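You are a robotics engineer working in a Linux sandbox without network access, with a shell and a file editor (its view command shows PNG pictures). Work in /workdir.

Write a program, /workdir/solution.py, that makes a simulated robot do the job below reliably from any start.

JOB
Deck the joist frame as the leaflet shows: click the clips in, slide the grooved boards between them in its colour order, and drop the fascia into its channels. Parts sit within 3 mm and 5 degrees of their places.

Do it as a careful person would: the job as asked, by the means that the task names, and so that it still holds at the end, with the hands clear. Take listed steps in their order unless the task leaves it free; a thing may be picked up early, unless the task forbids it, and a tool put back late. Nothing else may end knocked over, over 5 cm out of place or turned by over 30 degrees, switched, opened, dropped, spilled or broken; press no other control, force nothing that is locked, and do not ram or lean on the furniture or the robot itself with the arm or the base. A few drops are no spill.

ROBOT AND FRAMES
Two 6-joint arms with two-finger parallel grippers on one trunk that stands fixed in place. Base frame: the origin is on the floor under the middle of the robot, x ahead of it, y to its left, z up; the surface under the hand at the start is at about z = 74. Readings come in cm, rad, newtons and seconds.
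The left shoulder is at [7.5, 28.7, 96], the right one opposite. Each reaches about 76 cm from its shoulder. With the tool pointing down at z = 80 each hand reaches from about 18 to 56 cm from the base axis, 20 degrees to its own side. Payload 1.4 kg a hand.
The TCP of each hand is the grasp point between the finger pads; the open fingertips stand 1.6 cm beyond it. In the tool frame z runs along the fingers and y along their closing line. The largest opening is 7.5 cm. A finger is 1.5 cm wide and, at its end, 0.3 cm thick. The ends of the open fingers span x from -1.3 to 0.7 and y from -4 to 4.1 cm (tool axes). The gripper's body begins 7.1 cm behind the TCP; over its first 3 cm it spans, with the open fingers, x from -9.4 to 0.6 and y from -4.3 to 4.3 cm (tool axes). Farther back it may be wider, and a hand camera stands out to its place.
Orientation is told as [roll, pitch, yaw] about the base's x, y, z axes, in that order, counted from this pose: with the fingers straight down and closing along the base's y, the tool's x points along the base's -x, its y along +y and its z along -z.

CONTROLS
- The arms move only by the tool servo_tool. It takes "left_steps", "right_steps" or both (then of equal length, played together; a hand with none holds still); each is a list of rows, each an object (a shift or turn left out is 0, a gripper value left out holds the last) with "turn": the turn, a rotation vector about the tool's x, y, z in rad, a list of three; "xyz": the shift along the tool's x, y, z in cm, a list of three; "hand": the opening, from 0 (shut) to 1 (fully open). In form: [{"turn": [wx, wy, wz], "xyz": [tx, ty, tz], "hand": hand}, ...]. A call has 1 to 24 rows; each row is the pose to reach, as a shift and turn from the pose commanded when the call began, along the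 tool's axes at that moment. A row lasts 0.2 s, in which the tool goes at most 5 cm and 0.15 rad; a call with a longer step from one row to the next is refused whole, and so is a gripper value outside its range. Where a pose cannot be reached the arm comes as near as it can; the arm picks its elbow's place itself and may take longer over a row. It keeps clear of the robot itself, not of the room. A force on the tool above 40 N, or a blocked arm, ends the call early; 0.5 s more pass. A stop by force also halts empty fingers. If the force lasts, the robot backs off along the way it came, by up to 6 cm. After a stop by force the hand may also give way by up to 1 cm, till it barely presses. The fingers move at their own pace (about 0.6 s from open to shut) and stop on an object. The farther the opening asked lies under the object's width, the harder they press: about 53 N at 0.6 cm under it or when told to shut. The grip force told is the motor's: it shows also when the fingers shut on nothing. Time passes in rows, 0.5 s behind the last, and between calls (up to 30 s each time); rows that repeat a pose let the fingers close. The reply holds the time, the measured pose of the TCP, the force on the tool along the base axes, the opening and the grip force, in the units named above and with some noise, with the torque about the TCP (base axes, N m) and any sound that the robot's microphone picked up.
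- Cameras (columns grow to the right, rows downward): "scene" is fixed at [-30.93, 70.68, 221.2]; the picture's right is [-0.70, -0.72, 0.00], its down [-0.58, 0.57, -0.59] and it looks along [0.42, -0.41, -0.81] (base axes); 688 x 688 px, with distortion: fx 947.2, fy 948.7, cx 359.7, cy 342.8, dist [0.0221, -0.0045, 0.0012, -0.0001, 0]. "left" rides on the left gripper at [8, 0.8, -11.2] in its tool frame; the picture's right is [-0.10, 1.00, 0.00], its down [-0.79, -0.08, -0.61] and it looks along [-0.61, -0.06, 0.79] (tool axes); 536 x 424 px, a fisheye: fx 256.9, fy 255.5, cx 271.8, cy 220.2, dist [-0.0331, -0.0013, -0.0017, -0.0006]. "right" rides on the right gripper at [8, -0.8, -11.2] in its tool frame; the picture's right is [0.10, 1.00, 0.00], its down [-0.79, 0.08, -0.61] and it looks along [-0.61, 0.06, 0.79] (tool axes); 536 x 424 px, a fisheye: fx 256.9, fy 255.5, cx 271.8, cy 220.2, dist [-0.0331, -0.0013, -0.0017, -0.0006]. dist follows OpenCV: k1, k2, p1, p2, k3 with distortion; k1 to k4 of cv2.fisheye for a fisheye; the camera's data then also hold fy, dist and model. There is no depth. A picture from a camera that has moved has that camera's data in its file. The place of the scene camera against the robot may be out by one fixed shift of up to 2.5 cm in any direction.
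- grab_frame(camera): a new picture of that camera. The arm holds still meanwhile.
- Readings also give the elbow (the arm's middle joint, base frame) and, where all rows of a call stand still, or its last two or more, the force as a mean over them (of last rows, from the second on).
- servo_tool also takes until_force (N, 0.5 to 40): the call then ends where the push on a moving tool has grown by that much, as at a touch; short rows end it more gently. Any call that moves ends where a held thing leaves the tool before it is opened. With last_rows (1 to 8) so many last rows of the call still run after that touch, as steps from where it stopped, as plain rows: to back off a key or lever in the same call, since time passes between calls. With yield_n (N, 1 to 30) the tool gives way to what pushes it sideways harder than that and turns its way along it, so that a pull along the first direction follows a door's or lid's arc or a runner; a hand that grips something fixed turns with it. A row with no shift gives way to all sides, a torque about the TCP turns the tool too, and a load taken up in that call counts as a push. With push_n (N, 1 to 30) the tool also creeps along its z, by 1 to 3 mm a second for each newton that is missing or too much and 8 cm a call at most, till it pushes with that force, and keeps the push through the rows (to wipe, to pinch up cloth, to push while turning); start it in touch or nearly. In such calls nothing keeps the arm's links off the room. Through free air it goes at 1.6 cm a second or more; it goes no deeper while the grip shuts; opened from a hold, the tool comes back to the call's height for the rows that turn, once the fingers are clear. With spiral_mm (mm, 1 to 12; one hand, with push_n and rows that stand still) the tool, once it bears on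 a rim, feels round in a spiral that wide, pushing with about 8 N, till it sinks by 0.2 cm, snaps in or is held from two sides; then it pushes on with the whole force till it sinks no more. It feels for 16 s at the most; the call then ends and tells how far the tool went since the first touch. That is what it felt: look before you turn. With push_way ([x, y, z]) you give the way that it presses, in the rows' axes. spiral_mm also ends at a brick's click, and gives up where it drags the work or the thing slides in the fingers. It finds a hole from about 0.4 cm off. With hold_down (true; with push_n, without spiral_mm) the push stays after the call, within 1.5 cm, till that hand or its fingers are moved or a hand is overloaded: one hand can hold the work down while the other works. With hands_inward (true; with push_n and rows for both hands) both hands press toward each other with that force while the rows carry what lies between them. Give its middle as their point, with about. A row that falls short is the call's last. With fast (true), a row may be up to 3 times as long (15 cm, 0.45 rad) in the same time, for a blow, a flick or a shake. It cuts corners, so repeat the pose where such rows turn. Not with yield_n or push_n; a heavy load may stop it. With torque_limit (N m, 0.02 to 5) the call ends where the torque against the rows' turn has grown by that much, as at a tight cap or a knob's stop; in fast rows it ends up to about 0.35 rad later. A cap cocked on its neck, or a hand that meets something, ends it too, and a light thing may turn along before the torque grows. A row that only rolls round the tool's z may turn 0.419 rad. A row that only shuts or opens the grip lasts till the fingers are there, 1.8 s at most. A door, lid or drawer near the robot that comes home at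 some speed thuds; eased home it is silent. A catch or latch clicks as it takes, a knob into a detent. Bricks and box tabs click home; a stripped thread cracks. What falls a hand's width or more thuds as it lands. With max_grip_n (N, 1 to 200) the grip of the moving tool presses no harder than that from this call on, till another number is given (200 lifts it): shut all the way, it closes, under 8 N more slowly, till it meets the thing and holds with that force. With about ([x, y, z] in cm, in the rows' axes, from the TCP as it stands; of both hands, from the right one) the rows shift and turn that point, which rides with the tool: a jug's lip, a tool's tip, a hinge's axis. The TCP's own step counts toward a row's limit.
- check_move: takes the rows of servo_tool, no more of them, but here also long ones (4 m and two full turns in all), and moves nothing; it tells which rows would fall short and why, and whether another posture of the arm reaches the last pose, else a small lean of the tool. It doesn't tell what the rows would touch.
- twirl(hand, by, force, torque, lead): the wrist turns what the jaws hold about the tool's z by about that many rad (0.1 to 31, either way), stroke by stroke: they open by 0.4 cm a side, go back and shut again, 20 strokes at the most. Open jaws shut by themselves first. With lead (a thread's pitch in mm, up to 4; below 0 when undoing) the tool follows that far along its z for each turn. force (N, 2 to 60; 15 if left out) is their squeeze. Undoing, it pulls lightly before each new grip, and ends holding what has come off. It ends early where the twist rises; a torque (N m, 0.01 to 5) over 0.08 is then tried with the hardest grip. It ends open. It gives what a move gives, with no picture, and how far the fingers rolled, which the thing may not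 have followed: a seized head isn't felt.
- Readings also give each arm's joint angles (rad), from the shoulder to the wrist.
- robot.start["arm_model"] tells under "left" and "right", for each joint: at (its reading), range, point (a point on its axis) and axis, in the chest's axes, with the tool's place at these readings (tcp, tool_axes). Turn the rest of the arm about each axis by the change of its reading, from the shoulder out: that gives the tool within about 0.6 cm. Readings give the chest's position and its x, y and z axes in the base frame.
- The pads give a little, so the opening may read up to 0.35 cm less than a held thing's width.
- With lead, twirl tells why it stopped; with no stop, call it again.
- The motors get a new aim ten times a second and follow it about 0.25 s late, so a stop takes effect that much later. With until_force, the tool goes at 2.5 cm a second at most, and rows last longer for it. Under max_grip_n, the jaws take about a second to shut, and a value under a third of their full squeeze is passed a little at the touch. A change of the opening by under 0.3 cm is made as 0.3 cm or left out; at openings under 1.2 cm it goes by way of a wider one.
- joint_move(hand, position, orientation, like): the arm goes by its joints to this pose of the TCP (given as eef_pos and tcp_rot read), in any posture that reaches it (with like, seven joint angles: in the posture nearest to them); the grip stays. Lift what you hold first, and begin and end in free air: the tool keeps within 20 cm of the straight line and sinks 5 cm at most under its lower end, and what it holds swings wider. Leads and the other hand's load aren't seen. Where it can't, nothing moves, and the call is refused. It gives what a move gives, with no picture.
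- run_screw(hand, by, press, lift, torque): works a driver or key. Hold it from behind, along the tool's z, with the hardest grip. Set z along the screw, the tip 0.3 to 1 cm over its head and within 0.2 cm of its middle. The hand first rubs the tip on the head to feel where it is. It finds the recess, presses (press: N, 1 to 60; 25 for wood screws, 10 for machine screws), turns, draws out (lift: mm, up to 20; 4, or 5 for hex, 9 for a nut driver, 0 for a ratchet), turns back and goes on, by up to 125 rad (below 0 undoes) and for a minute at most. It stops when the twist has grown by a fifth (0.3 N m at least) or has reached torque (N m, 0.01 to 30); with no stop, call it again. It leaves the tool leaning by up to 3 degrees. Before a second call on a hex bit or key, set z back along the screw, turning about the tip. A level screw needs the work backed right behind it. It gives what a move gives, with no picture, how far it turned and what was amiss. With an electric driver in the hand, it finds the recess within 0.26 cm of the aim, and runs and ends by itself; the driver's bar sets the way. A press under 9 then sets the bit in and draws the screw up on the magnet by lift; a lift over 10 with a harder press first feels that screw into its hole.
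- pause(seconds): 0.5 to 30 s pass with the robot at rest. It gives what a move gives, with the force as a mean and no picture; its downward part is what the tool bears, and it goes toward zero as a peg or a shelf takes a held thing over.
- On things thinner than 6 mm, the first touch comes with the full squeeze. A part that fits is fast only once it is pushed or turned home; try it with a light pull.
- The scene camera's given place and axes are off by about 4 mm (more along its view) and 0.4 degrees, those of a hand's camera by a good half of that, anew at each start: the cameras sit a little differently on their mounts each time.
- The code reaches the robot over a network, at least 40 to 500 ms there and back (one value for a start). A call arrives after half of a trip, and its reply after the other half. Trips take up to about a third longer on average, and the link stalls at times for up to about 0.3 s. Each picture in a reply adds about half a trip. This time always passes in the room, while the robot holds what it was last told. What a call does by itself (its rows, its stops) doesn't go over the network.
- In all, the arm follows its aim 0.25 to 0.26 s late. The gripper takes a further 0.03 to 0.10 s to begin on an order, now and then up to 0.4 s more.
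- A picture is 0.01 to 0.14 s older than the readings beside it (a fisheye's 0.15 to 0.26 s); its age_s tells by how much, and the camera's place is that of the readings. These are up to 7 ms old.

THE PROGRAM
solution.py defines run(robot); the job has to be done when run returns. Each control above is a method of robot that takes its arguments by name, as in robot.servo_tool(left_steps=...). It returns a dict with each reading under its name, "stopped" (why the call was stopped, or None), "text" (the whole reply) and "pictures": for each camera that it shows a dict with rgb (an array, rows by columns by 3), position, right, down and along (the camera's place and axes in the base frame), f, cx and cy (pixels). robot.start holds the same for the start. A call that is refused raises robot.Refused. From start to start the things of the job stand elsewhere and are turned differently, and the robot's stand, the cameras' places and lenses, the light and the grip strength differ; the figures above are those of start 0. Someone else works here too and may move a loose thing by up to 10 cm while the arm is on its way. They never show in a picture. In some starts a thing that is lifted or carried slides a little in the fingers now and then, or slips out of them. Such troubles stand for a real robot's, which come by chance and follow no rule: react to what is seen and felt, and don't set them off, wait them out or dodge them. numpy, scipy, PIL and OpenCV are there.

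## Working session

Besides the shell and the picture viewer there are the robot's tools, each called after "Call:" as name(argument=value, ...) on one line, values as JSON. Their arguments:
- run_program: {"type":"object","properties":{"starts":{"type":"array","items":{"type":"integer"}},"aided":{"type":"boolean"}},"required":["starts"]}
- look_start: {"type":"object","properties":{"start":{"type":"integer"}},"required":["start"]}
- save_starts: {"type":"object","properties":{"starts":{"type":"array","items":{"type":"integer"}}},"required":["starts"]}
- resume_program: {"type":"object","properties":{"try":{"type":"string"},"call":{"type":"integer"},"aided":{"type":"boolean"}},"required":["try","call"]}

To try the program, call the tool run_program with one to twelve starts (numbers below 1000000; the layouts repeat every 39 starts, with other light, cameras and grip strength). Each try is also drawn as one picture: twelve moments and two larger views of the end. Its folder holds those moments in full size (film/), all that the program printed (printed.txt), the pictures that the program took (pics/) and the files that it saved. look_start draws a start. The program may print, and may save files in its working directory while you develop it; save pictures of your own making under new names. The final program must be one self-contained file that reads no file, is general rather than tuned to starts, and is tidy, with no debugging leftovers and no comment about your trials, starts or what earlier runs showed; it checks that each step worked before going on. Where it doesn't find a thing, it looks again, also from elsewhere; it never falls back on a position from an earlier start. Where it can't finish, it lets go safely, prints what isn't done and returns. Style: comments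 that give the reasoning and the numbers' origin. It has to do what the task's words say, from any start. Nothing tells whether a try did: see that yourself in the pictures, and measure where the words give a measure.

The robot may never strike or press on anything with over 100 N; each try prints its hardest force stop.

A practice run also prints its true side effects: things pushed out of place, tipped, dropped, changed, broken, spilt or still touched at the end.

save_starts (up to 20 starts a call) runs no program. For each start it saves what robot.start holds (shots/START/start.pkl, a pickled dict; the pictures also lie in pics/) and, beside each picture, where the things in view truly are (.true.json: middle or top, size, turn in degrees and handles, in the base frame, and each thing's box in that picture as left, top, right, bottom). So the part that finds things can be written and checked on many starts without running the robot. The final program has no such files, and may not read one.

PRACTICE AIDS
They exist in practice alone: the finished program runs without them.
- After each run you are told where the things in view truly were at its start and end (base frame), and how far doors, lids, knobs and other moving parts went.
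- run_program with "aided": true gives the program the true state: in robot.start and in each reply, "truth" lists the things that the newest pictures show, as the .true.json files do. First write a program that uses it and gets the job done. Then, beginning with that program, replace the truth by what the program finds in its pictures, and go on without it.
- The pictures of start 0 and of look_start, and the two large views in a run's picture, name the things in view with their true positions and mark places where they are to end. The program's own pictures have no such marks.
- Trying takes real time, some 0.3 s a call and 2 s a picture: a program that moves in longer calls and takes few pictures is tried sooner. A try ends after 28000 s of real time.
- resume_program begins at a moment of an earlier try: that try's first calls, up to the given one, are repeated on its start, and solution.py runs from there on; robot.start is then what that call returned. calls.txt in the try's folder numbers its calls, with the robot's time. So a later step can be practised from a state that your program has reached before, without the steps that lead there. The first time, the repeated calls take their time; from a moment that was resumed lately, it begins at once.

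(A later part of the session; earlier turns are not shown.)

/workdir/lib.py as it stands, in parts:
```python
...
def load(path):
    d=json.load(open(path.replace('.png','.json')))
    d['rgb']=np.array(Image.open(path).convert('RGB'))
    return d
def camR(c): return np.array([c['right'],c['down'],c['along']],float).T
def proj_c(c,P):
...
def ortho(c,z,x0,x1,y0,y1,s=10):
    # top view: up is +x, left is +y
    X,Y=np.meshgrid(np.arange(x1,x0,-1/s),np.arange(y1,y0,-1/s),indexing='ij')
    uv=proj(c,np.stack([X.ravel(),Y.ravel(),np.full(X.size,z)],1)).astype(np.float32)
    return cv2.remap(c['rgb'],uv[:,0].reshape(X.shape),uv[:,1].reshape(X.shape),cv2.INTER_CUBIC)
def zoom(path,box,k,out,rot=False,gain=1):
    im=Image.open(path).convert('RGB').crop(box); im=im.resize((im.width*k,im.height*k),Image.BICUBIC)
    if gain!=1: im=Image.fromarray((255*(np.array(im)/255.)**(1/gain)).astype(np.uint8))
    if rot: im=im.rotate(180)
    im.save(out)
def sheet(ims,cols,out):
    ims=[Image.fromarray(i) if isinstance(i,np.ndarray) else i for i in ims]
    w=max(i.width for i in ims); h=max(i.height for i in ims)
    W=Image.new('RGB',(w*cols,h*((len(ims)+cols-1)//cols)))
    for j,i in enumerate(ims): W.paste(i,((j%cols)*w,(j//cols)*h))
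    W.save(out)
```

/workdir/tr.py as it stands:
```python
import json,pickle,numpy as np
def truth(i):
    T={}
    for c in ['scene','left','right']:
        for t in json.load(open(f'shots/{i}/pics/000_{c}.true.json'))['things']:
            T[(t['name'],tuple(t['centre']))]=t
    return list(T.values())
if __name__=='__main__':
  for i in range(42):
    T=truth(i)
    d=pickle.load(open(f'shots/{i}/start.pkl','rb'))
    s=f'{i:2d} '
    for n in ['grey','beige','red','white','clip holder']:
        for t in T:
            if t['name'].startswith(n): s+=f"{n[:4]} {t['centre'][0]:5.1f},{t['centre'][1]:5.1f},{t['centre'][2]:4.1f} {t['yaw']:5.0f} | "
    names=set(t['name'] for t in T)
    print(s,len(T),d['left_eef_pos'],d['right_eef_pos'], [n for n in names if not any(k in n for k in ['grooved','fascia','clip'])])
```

View /workdir/v/a.png

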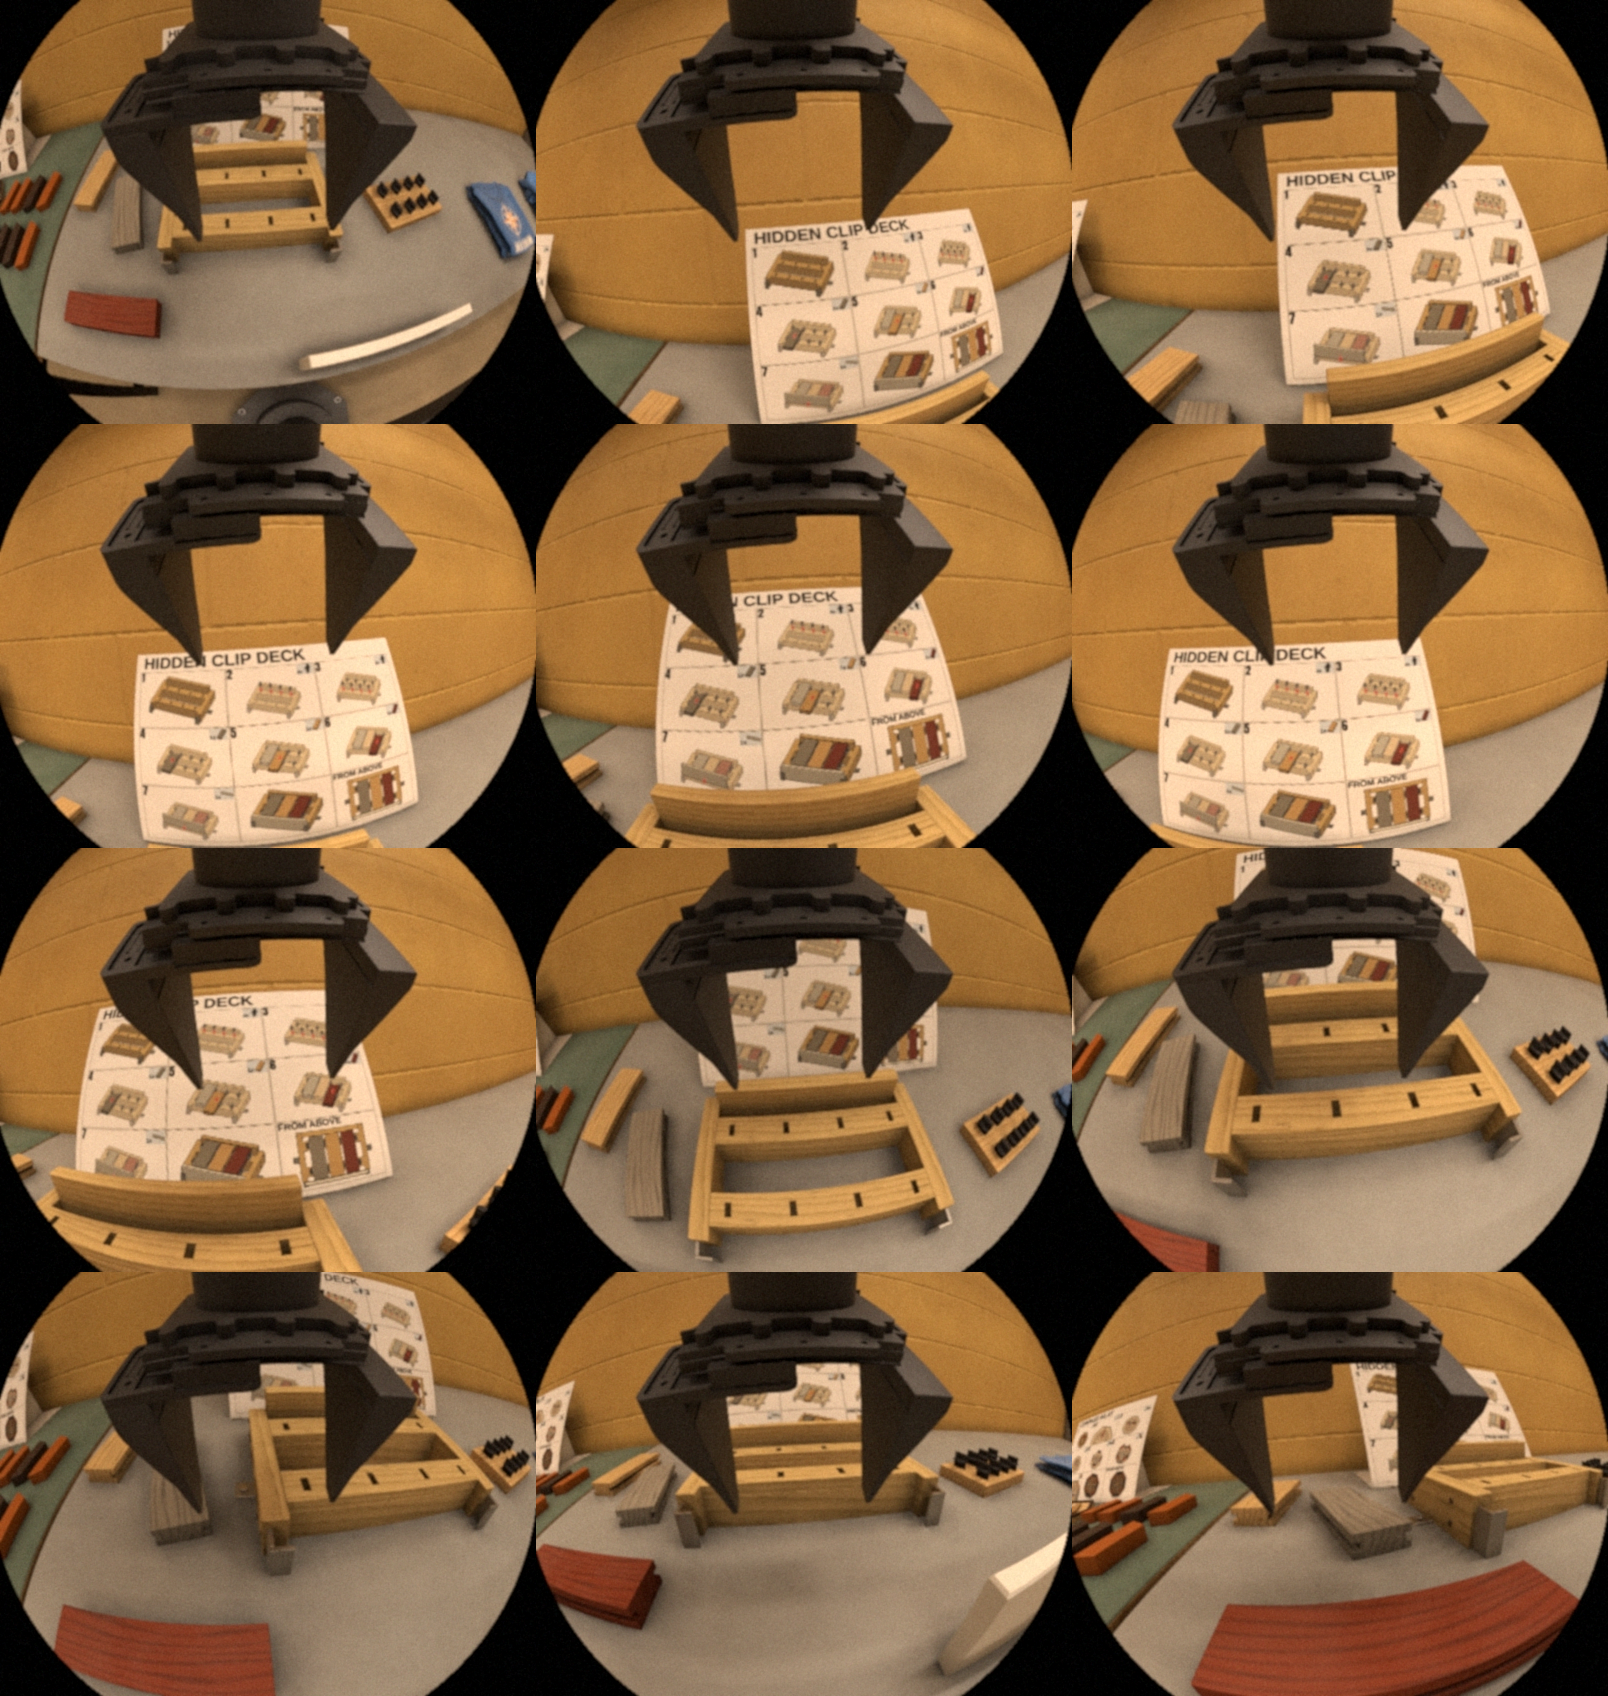

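View /workdir/v/b.png

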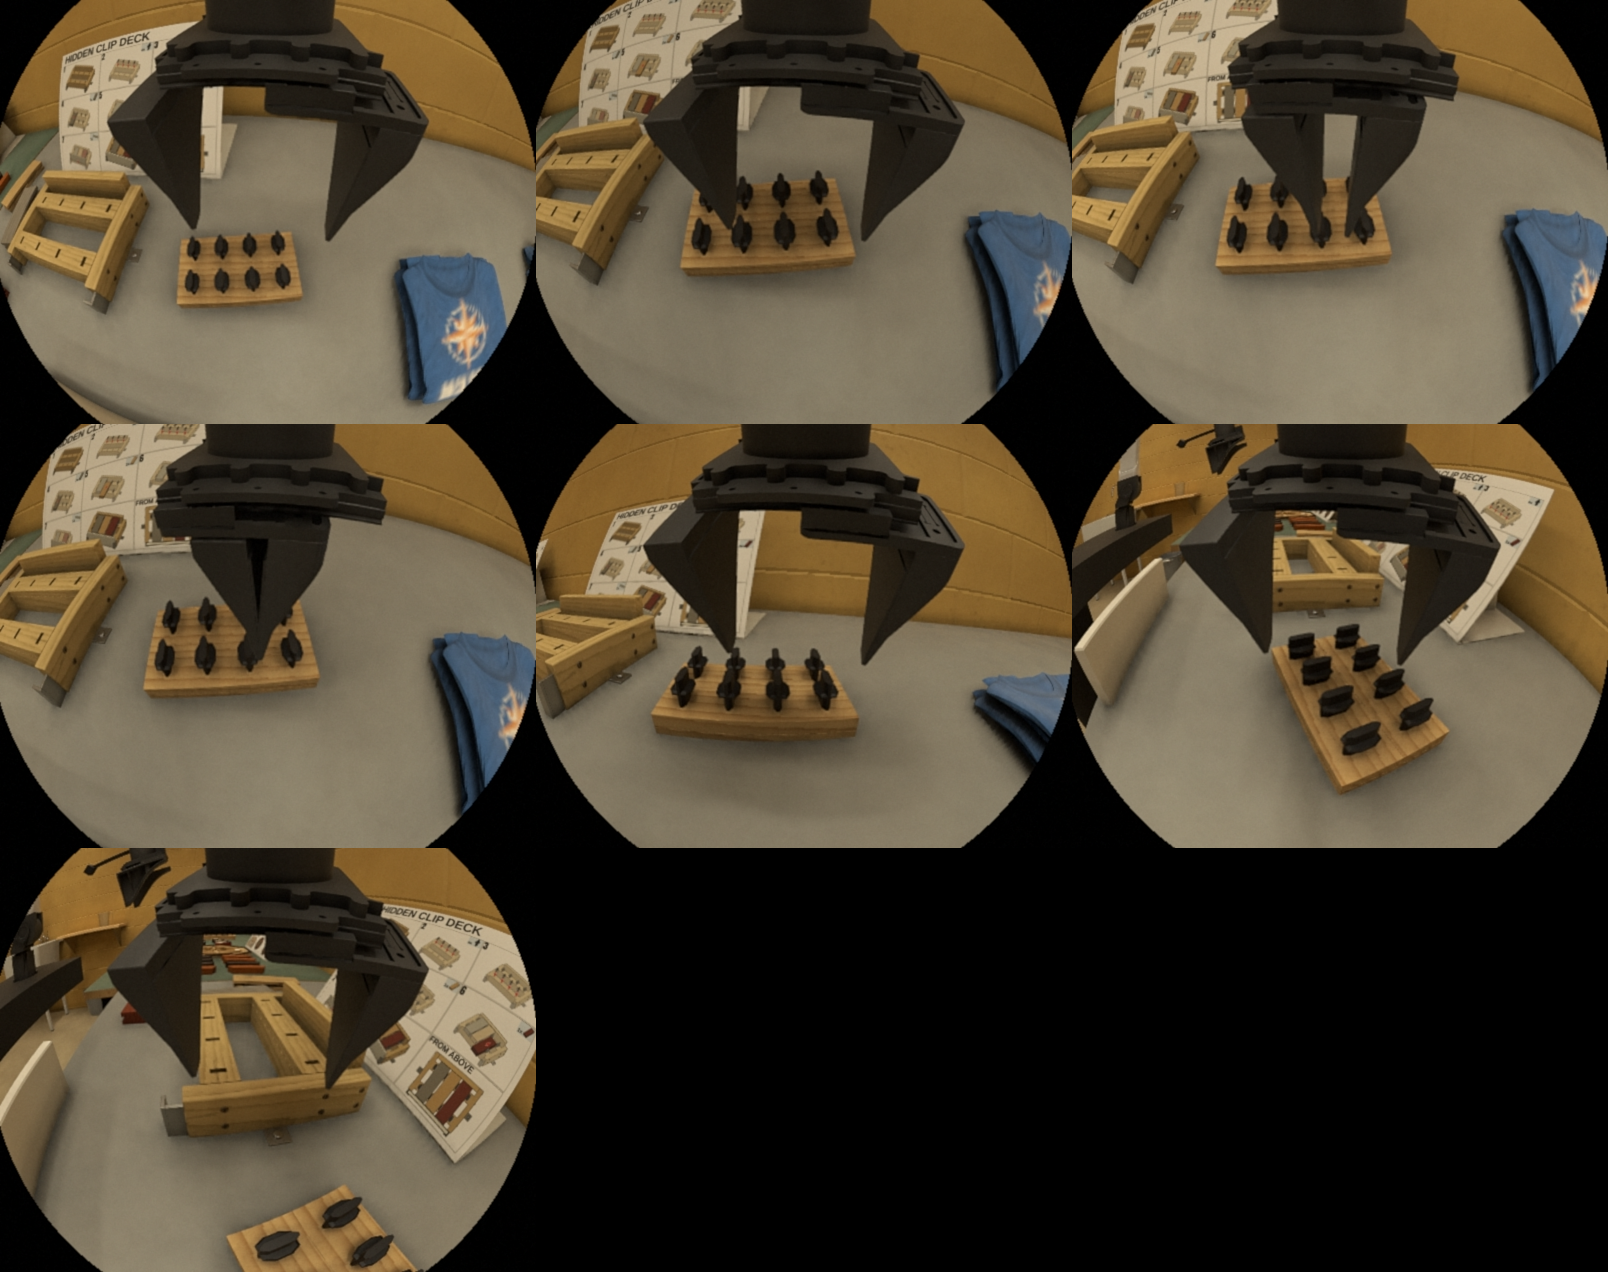

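```bash
cd /workdir; python -c "
from lib import *
P='runs/005_start4/pics/'
def z(f,box,k,g=1):
    im=Image.open(P+f).convert('RGB').rotate(180).crop(box); im=im.resize((im.width*k,im.height*k),Image.BICUBIC)
    return Image.fromarray((255*(np.array(im)/255.)**(1/g)).astype(np.uint8))
sheet([z('043_right.png',(110,210,330,320),6,1.8),z('047_right.png',(190,190,390,370),5,1.8)],1,'v/a.png')
sheet([z('030_left.png',(150,190,350,300),6,1.3),z('050_right.png',(140,130,390,300),5,1.3)],1,'v/b.png')
"
```

```text
(no output)
```

View /workdir/v/a.png

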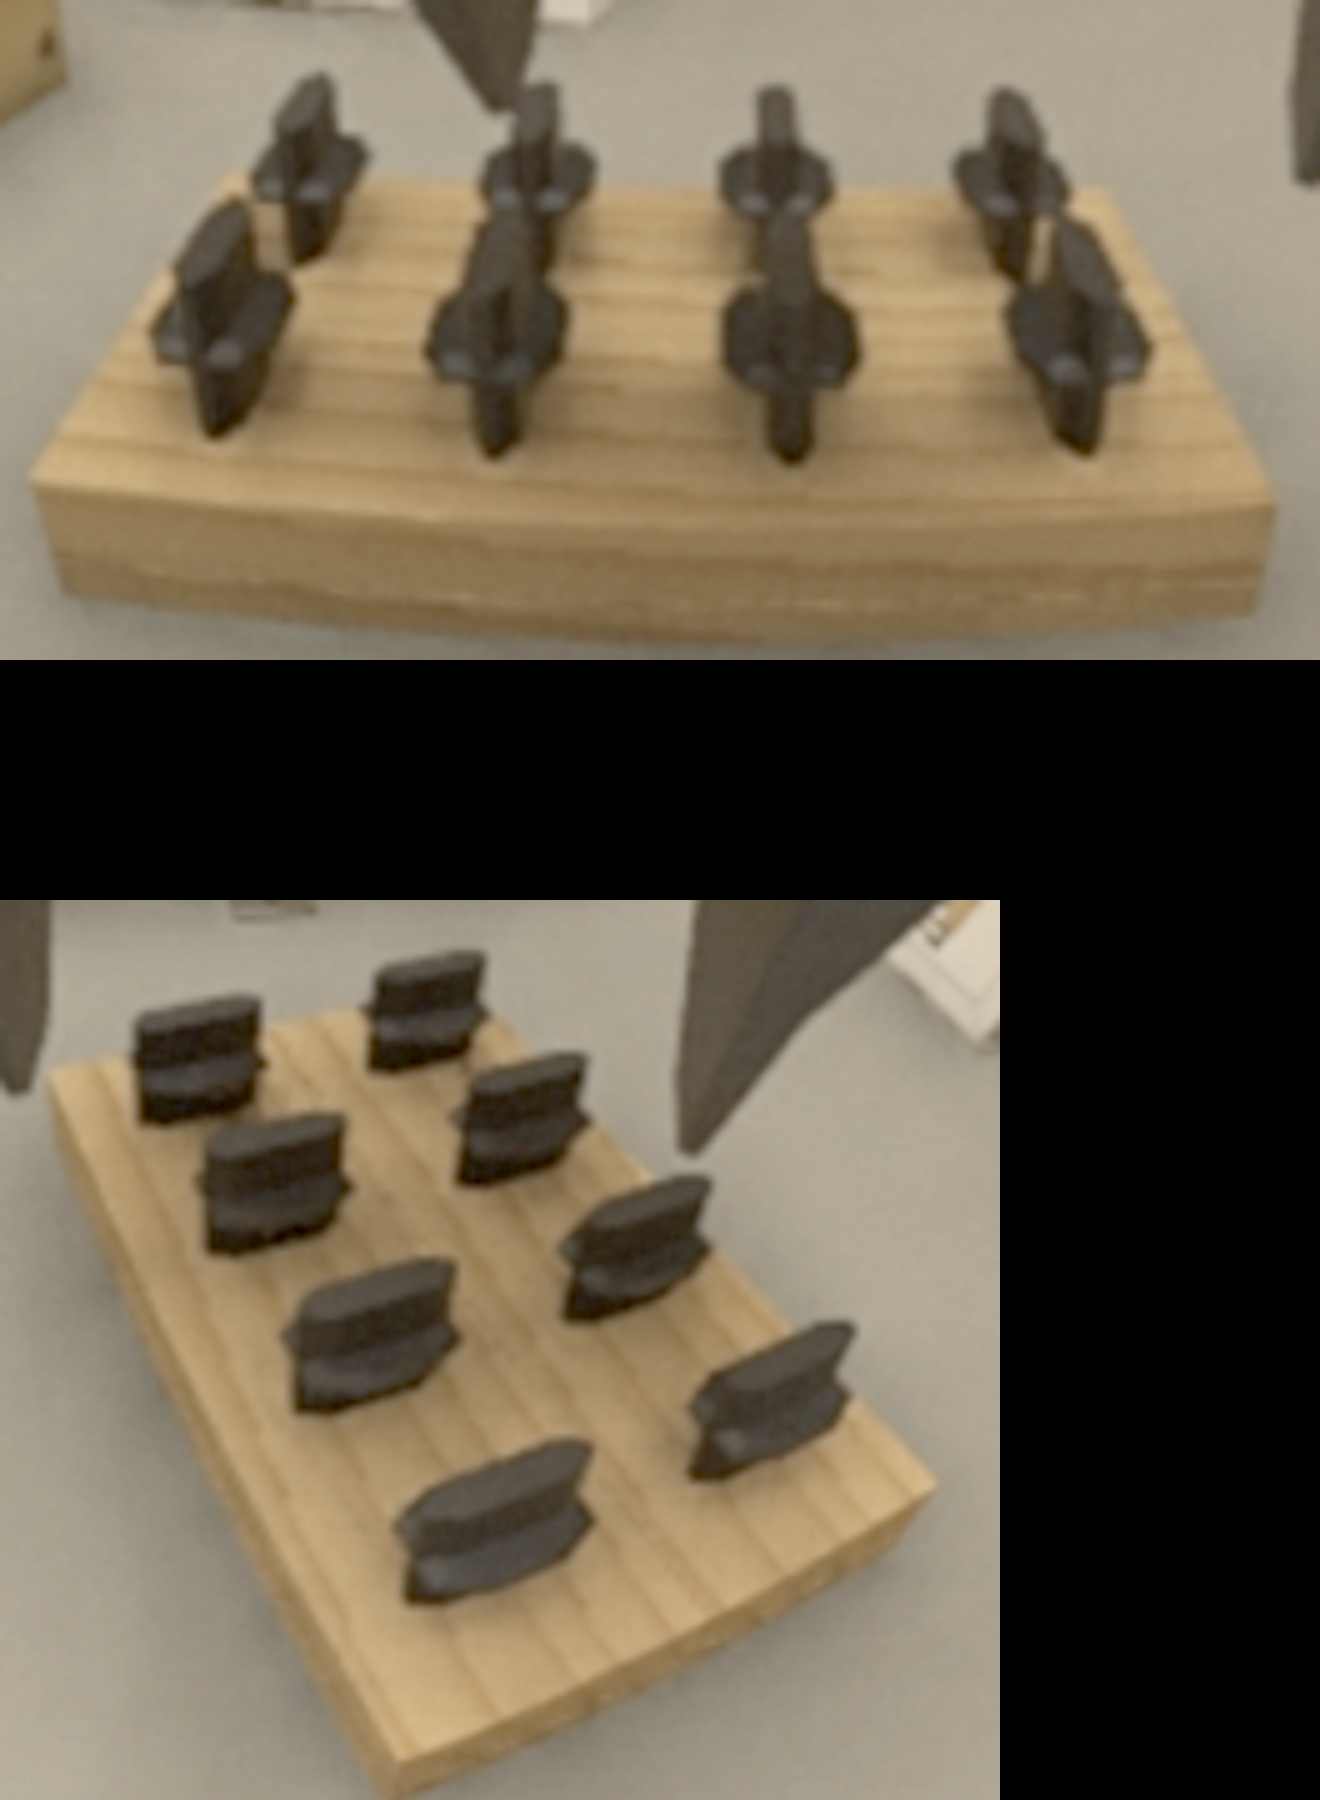

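View /workdir/v/b.png

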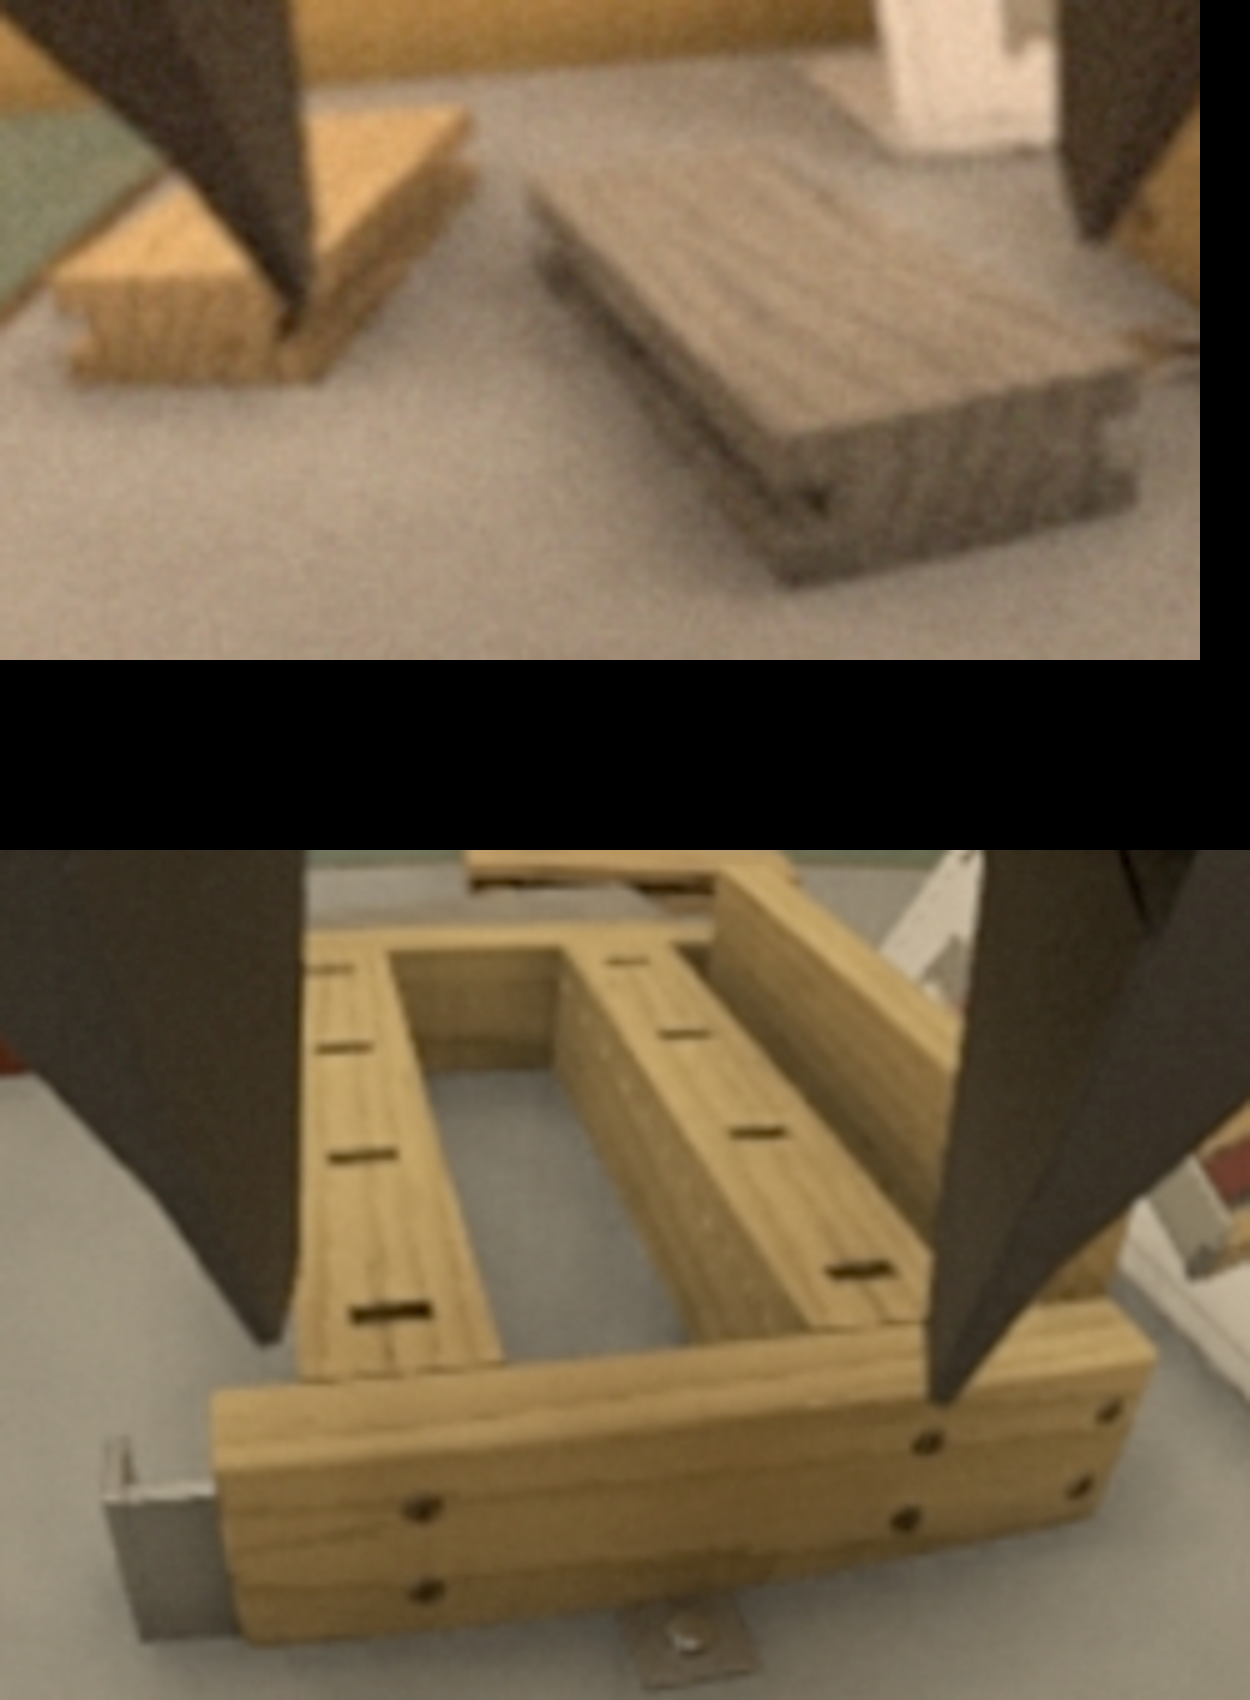

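```bash
cd /workdir; cat > kin.py <<'E'
import numpy as np, pickle
from scipy.spatial.transform import Rotation as Rot
R0=np.diag([-1.,1,-1])
def ori(roll=0,pitch=0,yaw=0): return Rot.from_euler('xyz',[roll,pitch,yaw],degrees=True).as_matrix()@R0
def rod(a,t):
    K=np.array([[0,-a[2],a[1]],[a[2],0,-a[0]],[-a[1],a[0],0]]); return np.eye(3)+np.sin(t)*K+(1-np.cos(t))*K@K
class Kin:
    def __init__(s,start,side):
        m=start['arm_model'][side]; I=[0,1,3,4,5,6]
        s.q0=np.array(m['at'])[I]; s.ax=np.array(m['axis'])[I]; s.ax/=np.linalg.norm(s.ax,axis=1)[:,None]
        c=np.array(start['chest position']); s.pt=np.array(m['point'])[I]+c; s.rng=np.array(m['range'])[I]
        s.p0=np.array(m['tcp'])+c; s.R0=Rot.from_matrix(np.array(m['tool_axes']).T).as_matrix()
    def fk(s,q):
        R=np.eye(3); t=np.zeros(3); A=[];P=[]
        for i in range(6):
            A.append(R@s.ax[i]); P.append(R@s.pt[i]+t)
            Ri=rod(s.ax[i],q[i]-s.q0[i]); t=t+R@(s.pt[i]-Ri@s.pt[i]); R=R@Ri
        p=R@s.p0+t; A=np.array(A); P=np.array(P)
        return p,R@s.R0,np.vstack([np.cross(A,p-P).T,A.T]),P
    def ik(s,p,R,q=None,m=0.0):
        q=s.q0.copy() if q is None else q.copy(); W=np.array([1,1,1,20,20,20.])
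        for it in range(60):
            pp,RR,J,_=s.fk(q); e=np.r_[p-pp,Rot.from_matrix(R@RR.T).as_rotvec()]*W
            if np.linalg.norm(e)<0.01: break
            J=J*W[:,None]; dq=J.T@np.linalg.solve(J@J.T+0.3*np.eye(6),e)
            dq*=min(1,0.4/np.abs(dq).max()); q=np.clip(q+dq,s.rng[:,0]+m,s.rng[:,1]-m)
        return q,np.linalg.norm(e)
E
cat > f0.py <<'E'
from lib import *
from tr import truth
from kin import *
out={}
# slot template matching in the scene picture, 3 starts per layout at most
for i in range(39):
    c=load(f'shots/{i}/pics/000_scene.png'); s=5
    im=ortho(c,78.5,25,75,-25,40,s).astype(np.float32)
    g=cv2.GaussianBlur(im[...,0],(0,0),1.0); bg=cv2.medianBlur(im[...,0].astype(np.uint8),15).astype(np.float32)
    yel=cv2.GaussianBlur(((im[...,0]-im[...,2])/(im[...,0]+10)>0.35).astype(np.float32),(0,0),4)
    d=np.clip((bg-g)/(bg+20),0,0.5)*(yel>0.7)
    d=cv2.blur(d,(1,5))
    K=np.zeros((51,99),np.float32)
    for a in (0,50):
        for b in (0,33,65,98): K[a,b]=1
    r=cv2.filter2D(d,-1,K,borderType=cv2.BORDER_CONSTANT); a,b=np.unravel_index(r.argmax(),r.shape)
    T=truth(i); cl=np.array([t['centre'] for t in T if 'deck clip' in t['name']]).mean(0)
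    out[i]=(75-a/s,40-b/s)
    print(i,round(75-a/s,1),round(40-b/s,1),r.max().round(2),'holder',cl[:2].round(1),'rel',(cl[:2]-out[i]).round(1))
pickle.dump(out,open('fpos.pkl','wb'))
st=pickle.load(open('shots/0/start.pkl','rb')); K=Kin(st,'right')
p,R,J,P=K.fk(K.q0); print(P.round(2),p)
for pitch in (0,-15,-30,-45,-60,-75):
    row=[]
    for az in (0,20,40,50):
        best=0
        for r in np.arange(45,80,1.):
            q,e=K.ik(np.array([6+r*np.cos(np.radians(az)),-30+r*np.sin(np.radians(az)),82]),ori(0,pitch,0),m=0.03)
            if e<0.05: best=r
        row.append(best)
    print(pitch,row)
E
python f0.py
```

```text
0 52.6 2.6 3.32 holder [ 44.7 -23.8] rel [ -7.9 -26.4]
1 54.8 4.8 4.0 holder [ 52.  -19.5] rel [ -2.8 -24.3]
2 49.2 -0.6 3.99 holder [ 42.8 -30.3] rel [ -6.4 -29.7]
3 42.4 11.8 1.37 holder [ 36. -19.] rel [ -6.4 -30.8]
4 53.8 10.8 3.96 holder [ 52.9 -21.5] rel [ -0.9 -32.3]
5 44.2 3.0 0.76 holder [ 40.6 -17.8] rel [ -3.6 -20.8]
6 41.8 1.6 3.43 holder [ 47.  -30.5] rel [  5.2 -32.1]
7 52.4 11.6 3.87 holder [ 50.8 -20.6] rel [ -1.6 -32.2]
8 52.4 3.0 2.45 holder [ 47.9 -24. ] rel [ -4.5 -27. ]
9 47.8 13.4 3.99 holder [ 47.4 -15.8] rel [ -0.4 -29.2]
10 58.2 3.6 3.88 holder [ 50.6 -23.2] rel [ -7.6 -26.8]
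11 59.0 -4.4 3.89 holder [ 54.  -35.2] rel [ -5.  -30.8]
12 52.6 2.6 3.99 holder [ 53.1 -27. ] rel [  0.5 -29.6]
13 50.2 -13.8 0.64 holder [ 43.8 -21.2] rel [-6.4 -7.4]
14 46.4 6.8 1.88 holder [ 41.2 -20.5] rel [ -5.2 -27.3]
15 44.0 3.4 2.45 holder [ 38.4 -32.5] rel [ -5.6 -35.9]
16 54.2 -4.6 3.15 holder [ 46.8 -33.4] rel [ -7.4 -28.8]
17 54.2 -0.4 3.57 holder [ 49.2 -25.9] rel [ -5.  -25.5]
18 54.4 0.2 3.87 holder [ 51.2 -25.4] rel [ -3.2 -25.6]
19 52.6 4.8 3.93 holder [ 55.5 -20.8] rel [  2.9 -25.6]
20 43.2 11.6 2.41 holder [ 35.7 -21.7] rel [ -7.5 -33.3]
21 48.2 -5.4 2.37 holder [ 52.2 -36. ] rel [  4.  -30.6]
22 42.6 -0.6 0.84 holder [ 46.1 -31.6] rel [  3.5 -31. ]
23 42.0 6.6 3.25 holder [ 38.4 -22.5] rel [ -3.6 -29.1]
24 44.0 1.8 1.77 holder [ 38.5 -26.7] rel [ -5.5 -28.5]
25 54.8 -1.0 2.89 holder [ 52.  -30.1] rel [ -2.8 -29.1]
26 47.8 14.4 4.0 holder [ 42.  -11.4] rel [ -5.8 -25.8]
27 51.2 -2.0 1.47 holder [ 52.  -21.8] rel [  0.9 -19.8]
28 47.8 -3.0 3.98 holder [ 50.5 -33.7] rel [  2.7 -30.7]
29 45.2 17.2 1.51 holder [ 42.2 -16.7] rel [ -3.  -33.9]
30 43.2 22.4 0.91 holder [ 39.2 -17.8] rel [ -4.  -40.2]
31 45.2 24.4 1.5 holder [ 49.1 -18.7] rel [  3.9 -43.1]
32 53.8 -0.4 2.64 holder [ 45.9 -29.3] rel [ -7.9 -28.9]
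33 52.8 5.8 3.87 holder [ 49.2 -22.4] rel [ -3.5 -28.2]
34 49.2 15.8 2.18 holder [ 42.2 -21.4] rel [ -7.1 -37.2]
35 44.4 -2.2 3.73 holder [ 39.4 -31.8] rel [ -5.  -29.6]
36 44.6 -10.6 1.68 holder [ 42.2 -34.9] rel [ -2.4 -24.3]
37 43.2 16.4 3.25 holder [ 48.4 -10.3] rel [  5.2 -26.7]
38 35.2 17.8 0.55 holder [ 50.9 -28.2] rel [ 15.7 -46. ]
[[  6.   -30.01  91.9 ]
 [  7.81 -29.15  95.99]
 [ 10.43 -27.91 122.23]
 [ 33.01 -17.26 125.82]
 [ 36.62 -15.56 118.44]
 [ 33.05 -17.21 114.89]] [ 28.67 -17.07 101.79]
0 [np.float64(48.0), np.float64(48.0), np.float64(49.0), np.float64(49.0)]
-15 [np.float64(54.0), np.float64(54.0), np.float64(54.0), np.float64(53.0)]
-30 [np.float64(61.0), np.float64(60.0), np.float64(59.0), np.float64(57.0)]
-45 [np.float64(67.0), np.float64(66.0), np.float64(63.0), np.float64(61.0)]
-60 [np.float64(72.0), np.float64(71.0), np.float64(68.0), np.float64(65.0)]
-75 [np.float64(75.0), np.float64(74.0), np.float64(71.0), np.float64(68.0)]
```

```bash
cd /workdir; cat > m0.py <<'E'
from lib import *
from scipy.optimize import least_squares
P='runs/005_start4/pics/'
def cen(c,u,v,r=6):
    g=c['rgb'][...,0].astype(float)
    for _ in range(3):
        a,b=int(round(v)),int(round(u)); w=g[a-r:a+r+1,b-r:b+r+1]; bg=np.percentile(w,70)
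        d=np.clip((bg-w)/(bg-w.min())-0.35,0,None); Y,X=np.mgrid[a-r:a+r+1,b-r:b+r+1]
        u,v=(d*X).sum()/d.sum(),(d*Y).sum()/d.sum()
    return u,v
c=load(P+'019_left.png'); print({k:v for k,v in c.items() if k!='rgb'})
uv=[(711,1213),(793,1208),(858,1199),(915,1186),(732,1129),(784,1128),(839,1122),(888,1115)]
uv=np.array([cen(c,535-(u-536),423-(v-848)) for u,v in uv])
def fit(c,S,uv,extra=False):
    R=camR(c); p=np.array(c['position'])-[53.7,10.7,79]
    def f(x):
        S2=S.copy()
        if extra: S2[:,0]*=x[6]
        return (proj_c(c,(S2-p-x[:3])@(Rot.from_rotvec(x[3:6]).as_matrix()@R))-uv).ravel()
    r=least_squares(f,np.r_[np.zeros(6),1]); x=r.x
    print(x[:3].round(2),np.degrees(x[3:6]).round(2),x[6],r.fun.std())
    R=Rot.from_rotvec(x[3:6]).as_matrix()@R
    return dict(c,position=p+x[:3],right=R[:,0],down=R[:,1],along=R[:,2])
S=np.array([(x,y,0) for x in (-5,5) for y in (9.75,3.25,-3.25,-9.75)])
c2=fit(c,S,uv,True)
im=ortho(c2,0,-14,14,-17,17,40)
for k in range(-14,15):
    cv2.line(im,(0,(14-k)*40),(15,(14-k)*40),(0,0,255)); cv2.putText(im,str(k),(18,(14-k)*40+4),0,0.4,(0,0,255))
for k in range(-17,18):
    cv2.line(im,((17-k)*40,0),((17-k)*40,15),(0,0,255)); cv2.putText(im,str(k),((17-k)*40-6,28),0,0.4,(0,0,255))
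Image.fromarray(im).save('v/a.png')
E
python m0.py
```

```text
{'position': [41.27, 13.19, 102.94], 'right': [0.0892, 0.9955, 0.0326], 'down': [0.6808, -0.0847, 0.7275], 'along': [0.727, -0.0427, -0.6853], 'f': 256.9, 'cx': 271.8, 'cy': 220.2, 'fy': 255.5, 'dist': [-0.0331, -0.0013, -0.0017, -0.0006], 'model': 'fisheye', 'age_s': 0.2}
[-3.73 -0.1  -2.63] [ -1.85 -15.55   0.62] 1.0894124803950873 3.7056868167320514
```

View /workdir/v/a.png

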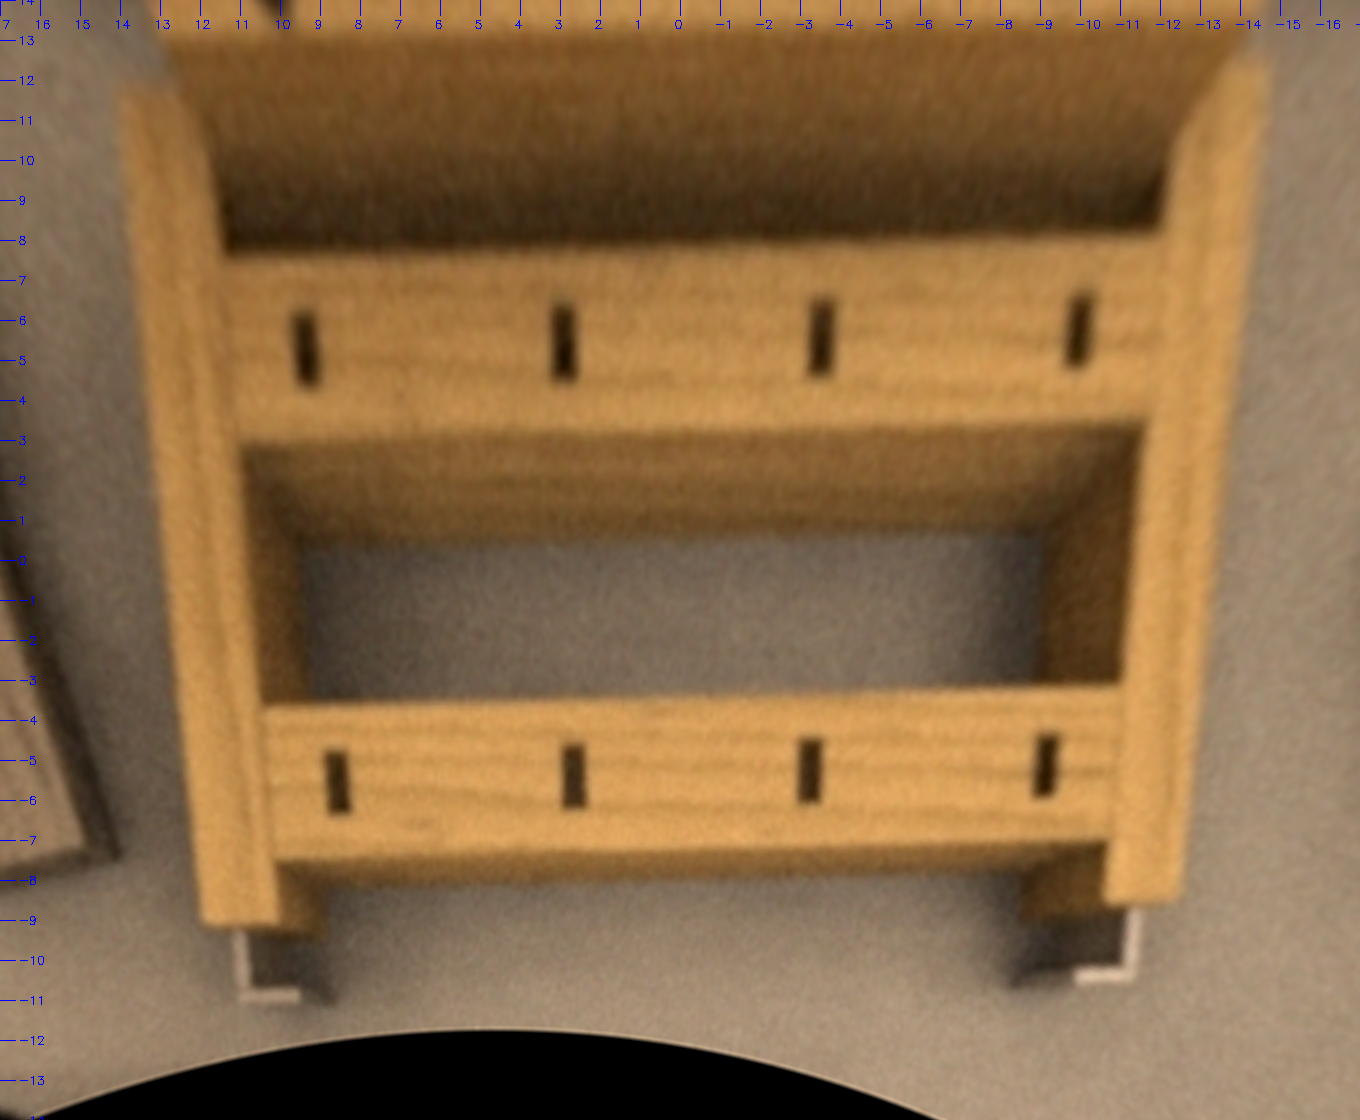

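```bash
cd /workdir; sed -i 's/def cen(c,u,v,r=6)/def cen(c,u,v,r=5)/; s/^def fit(c,S,uv,extra=False):/print(uv)\ndef fit(c,S,uv,extra=False):/' m0.py; python m0.py; python -c "
from lib import *
zoom('runs/005_start4/pics/019_left.png',(100,0,400,200),4,'v/b.png')"
```

```text
{'position': [41.27, 13.19, 102.94], 'right': [0.0892, 0.9955, 0.0326], 'down': [0.6808, -0.0847, 0.7275], 'along': [0.727, -0.0427, -0.6853], 'f': 256.9, 'cx': 271.8, 'cy': 220.2, 'fy': 255.5, 'dist': [-0.0331, -0.0013, -0.0017, -0.0006], 'model': 'fisheye', 'age_s': 0.2}
[[362.44584838  60.35780185]
 [278.1410211   62.91844097]
 [213.19601801  71.81637182]
 [156.25813981  84.70924983]
 [339.49826488 141.2212151 ]
 [285.31481701 143.44522089]
 [231.10541118 148.46585668]
 [181.88162638 155.43739398]]
[-3.29  0.04 -2.1 ] [ -1.94 -14.16   0.46] 1.0732106024379457 3.2050360591387714
```

View /workdir/v/b.png

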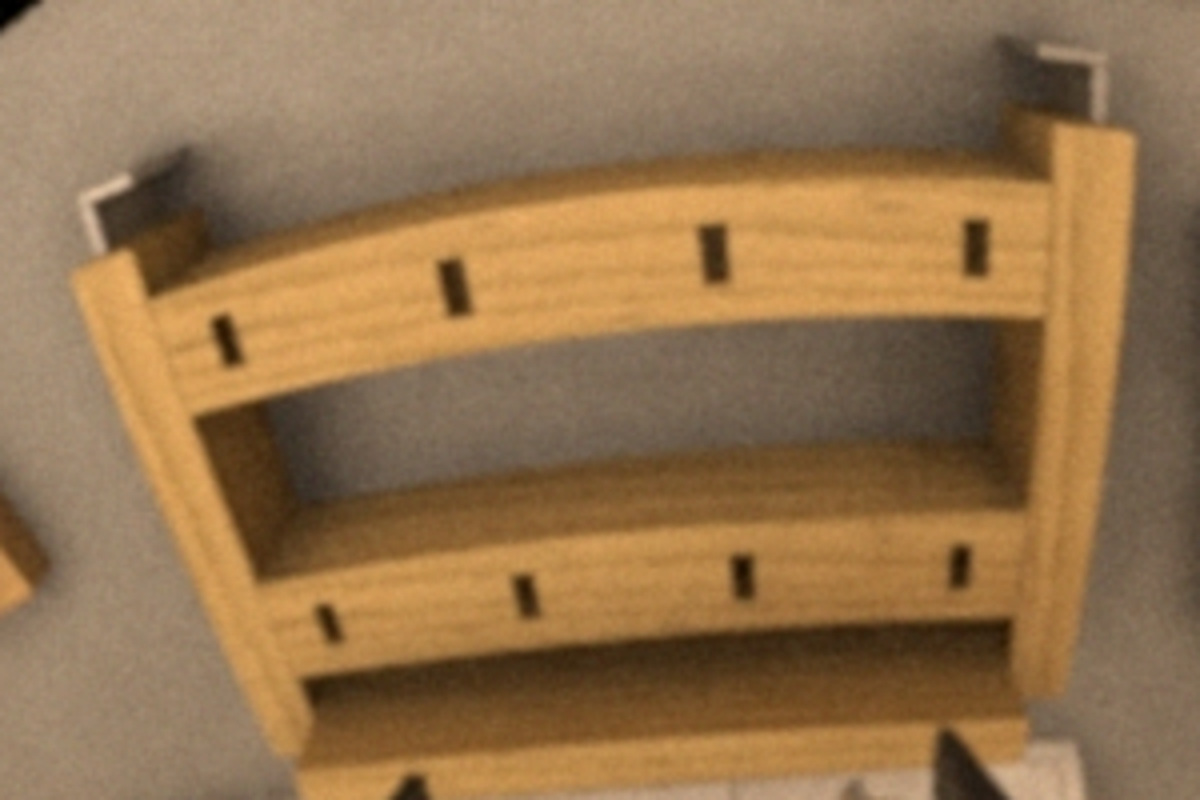

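```bash
cd /workdir; sed -i 's/(711,1213)/(727,1209)/' m0.py; python m0.py | tail -1
```

```text
[0.29 0.72 1.37] [-2.05 -4.41 -0.51] 1.009340488978032 0.1264192204761222
```

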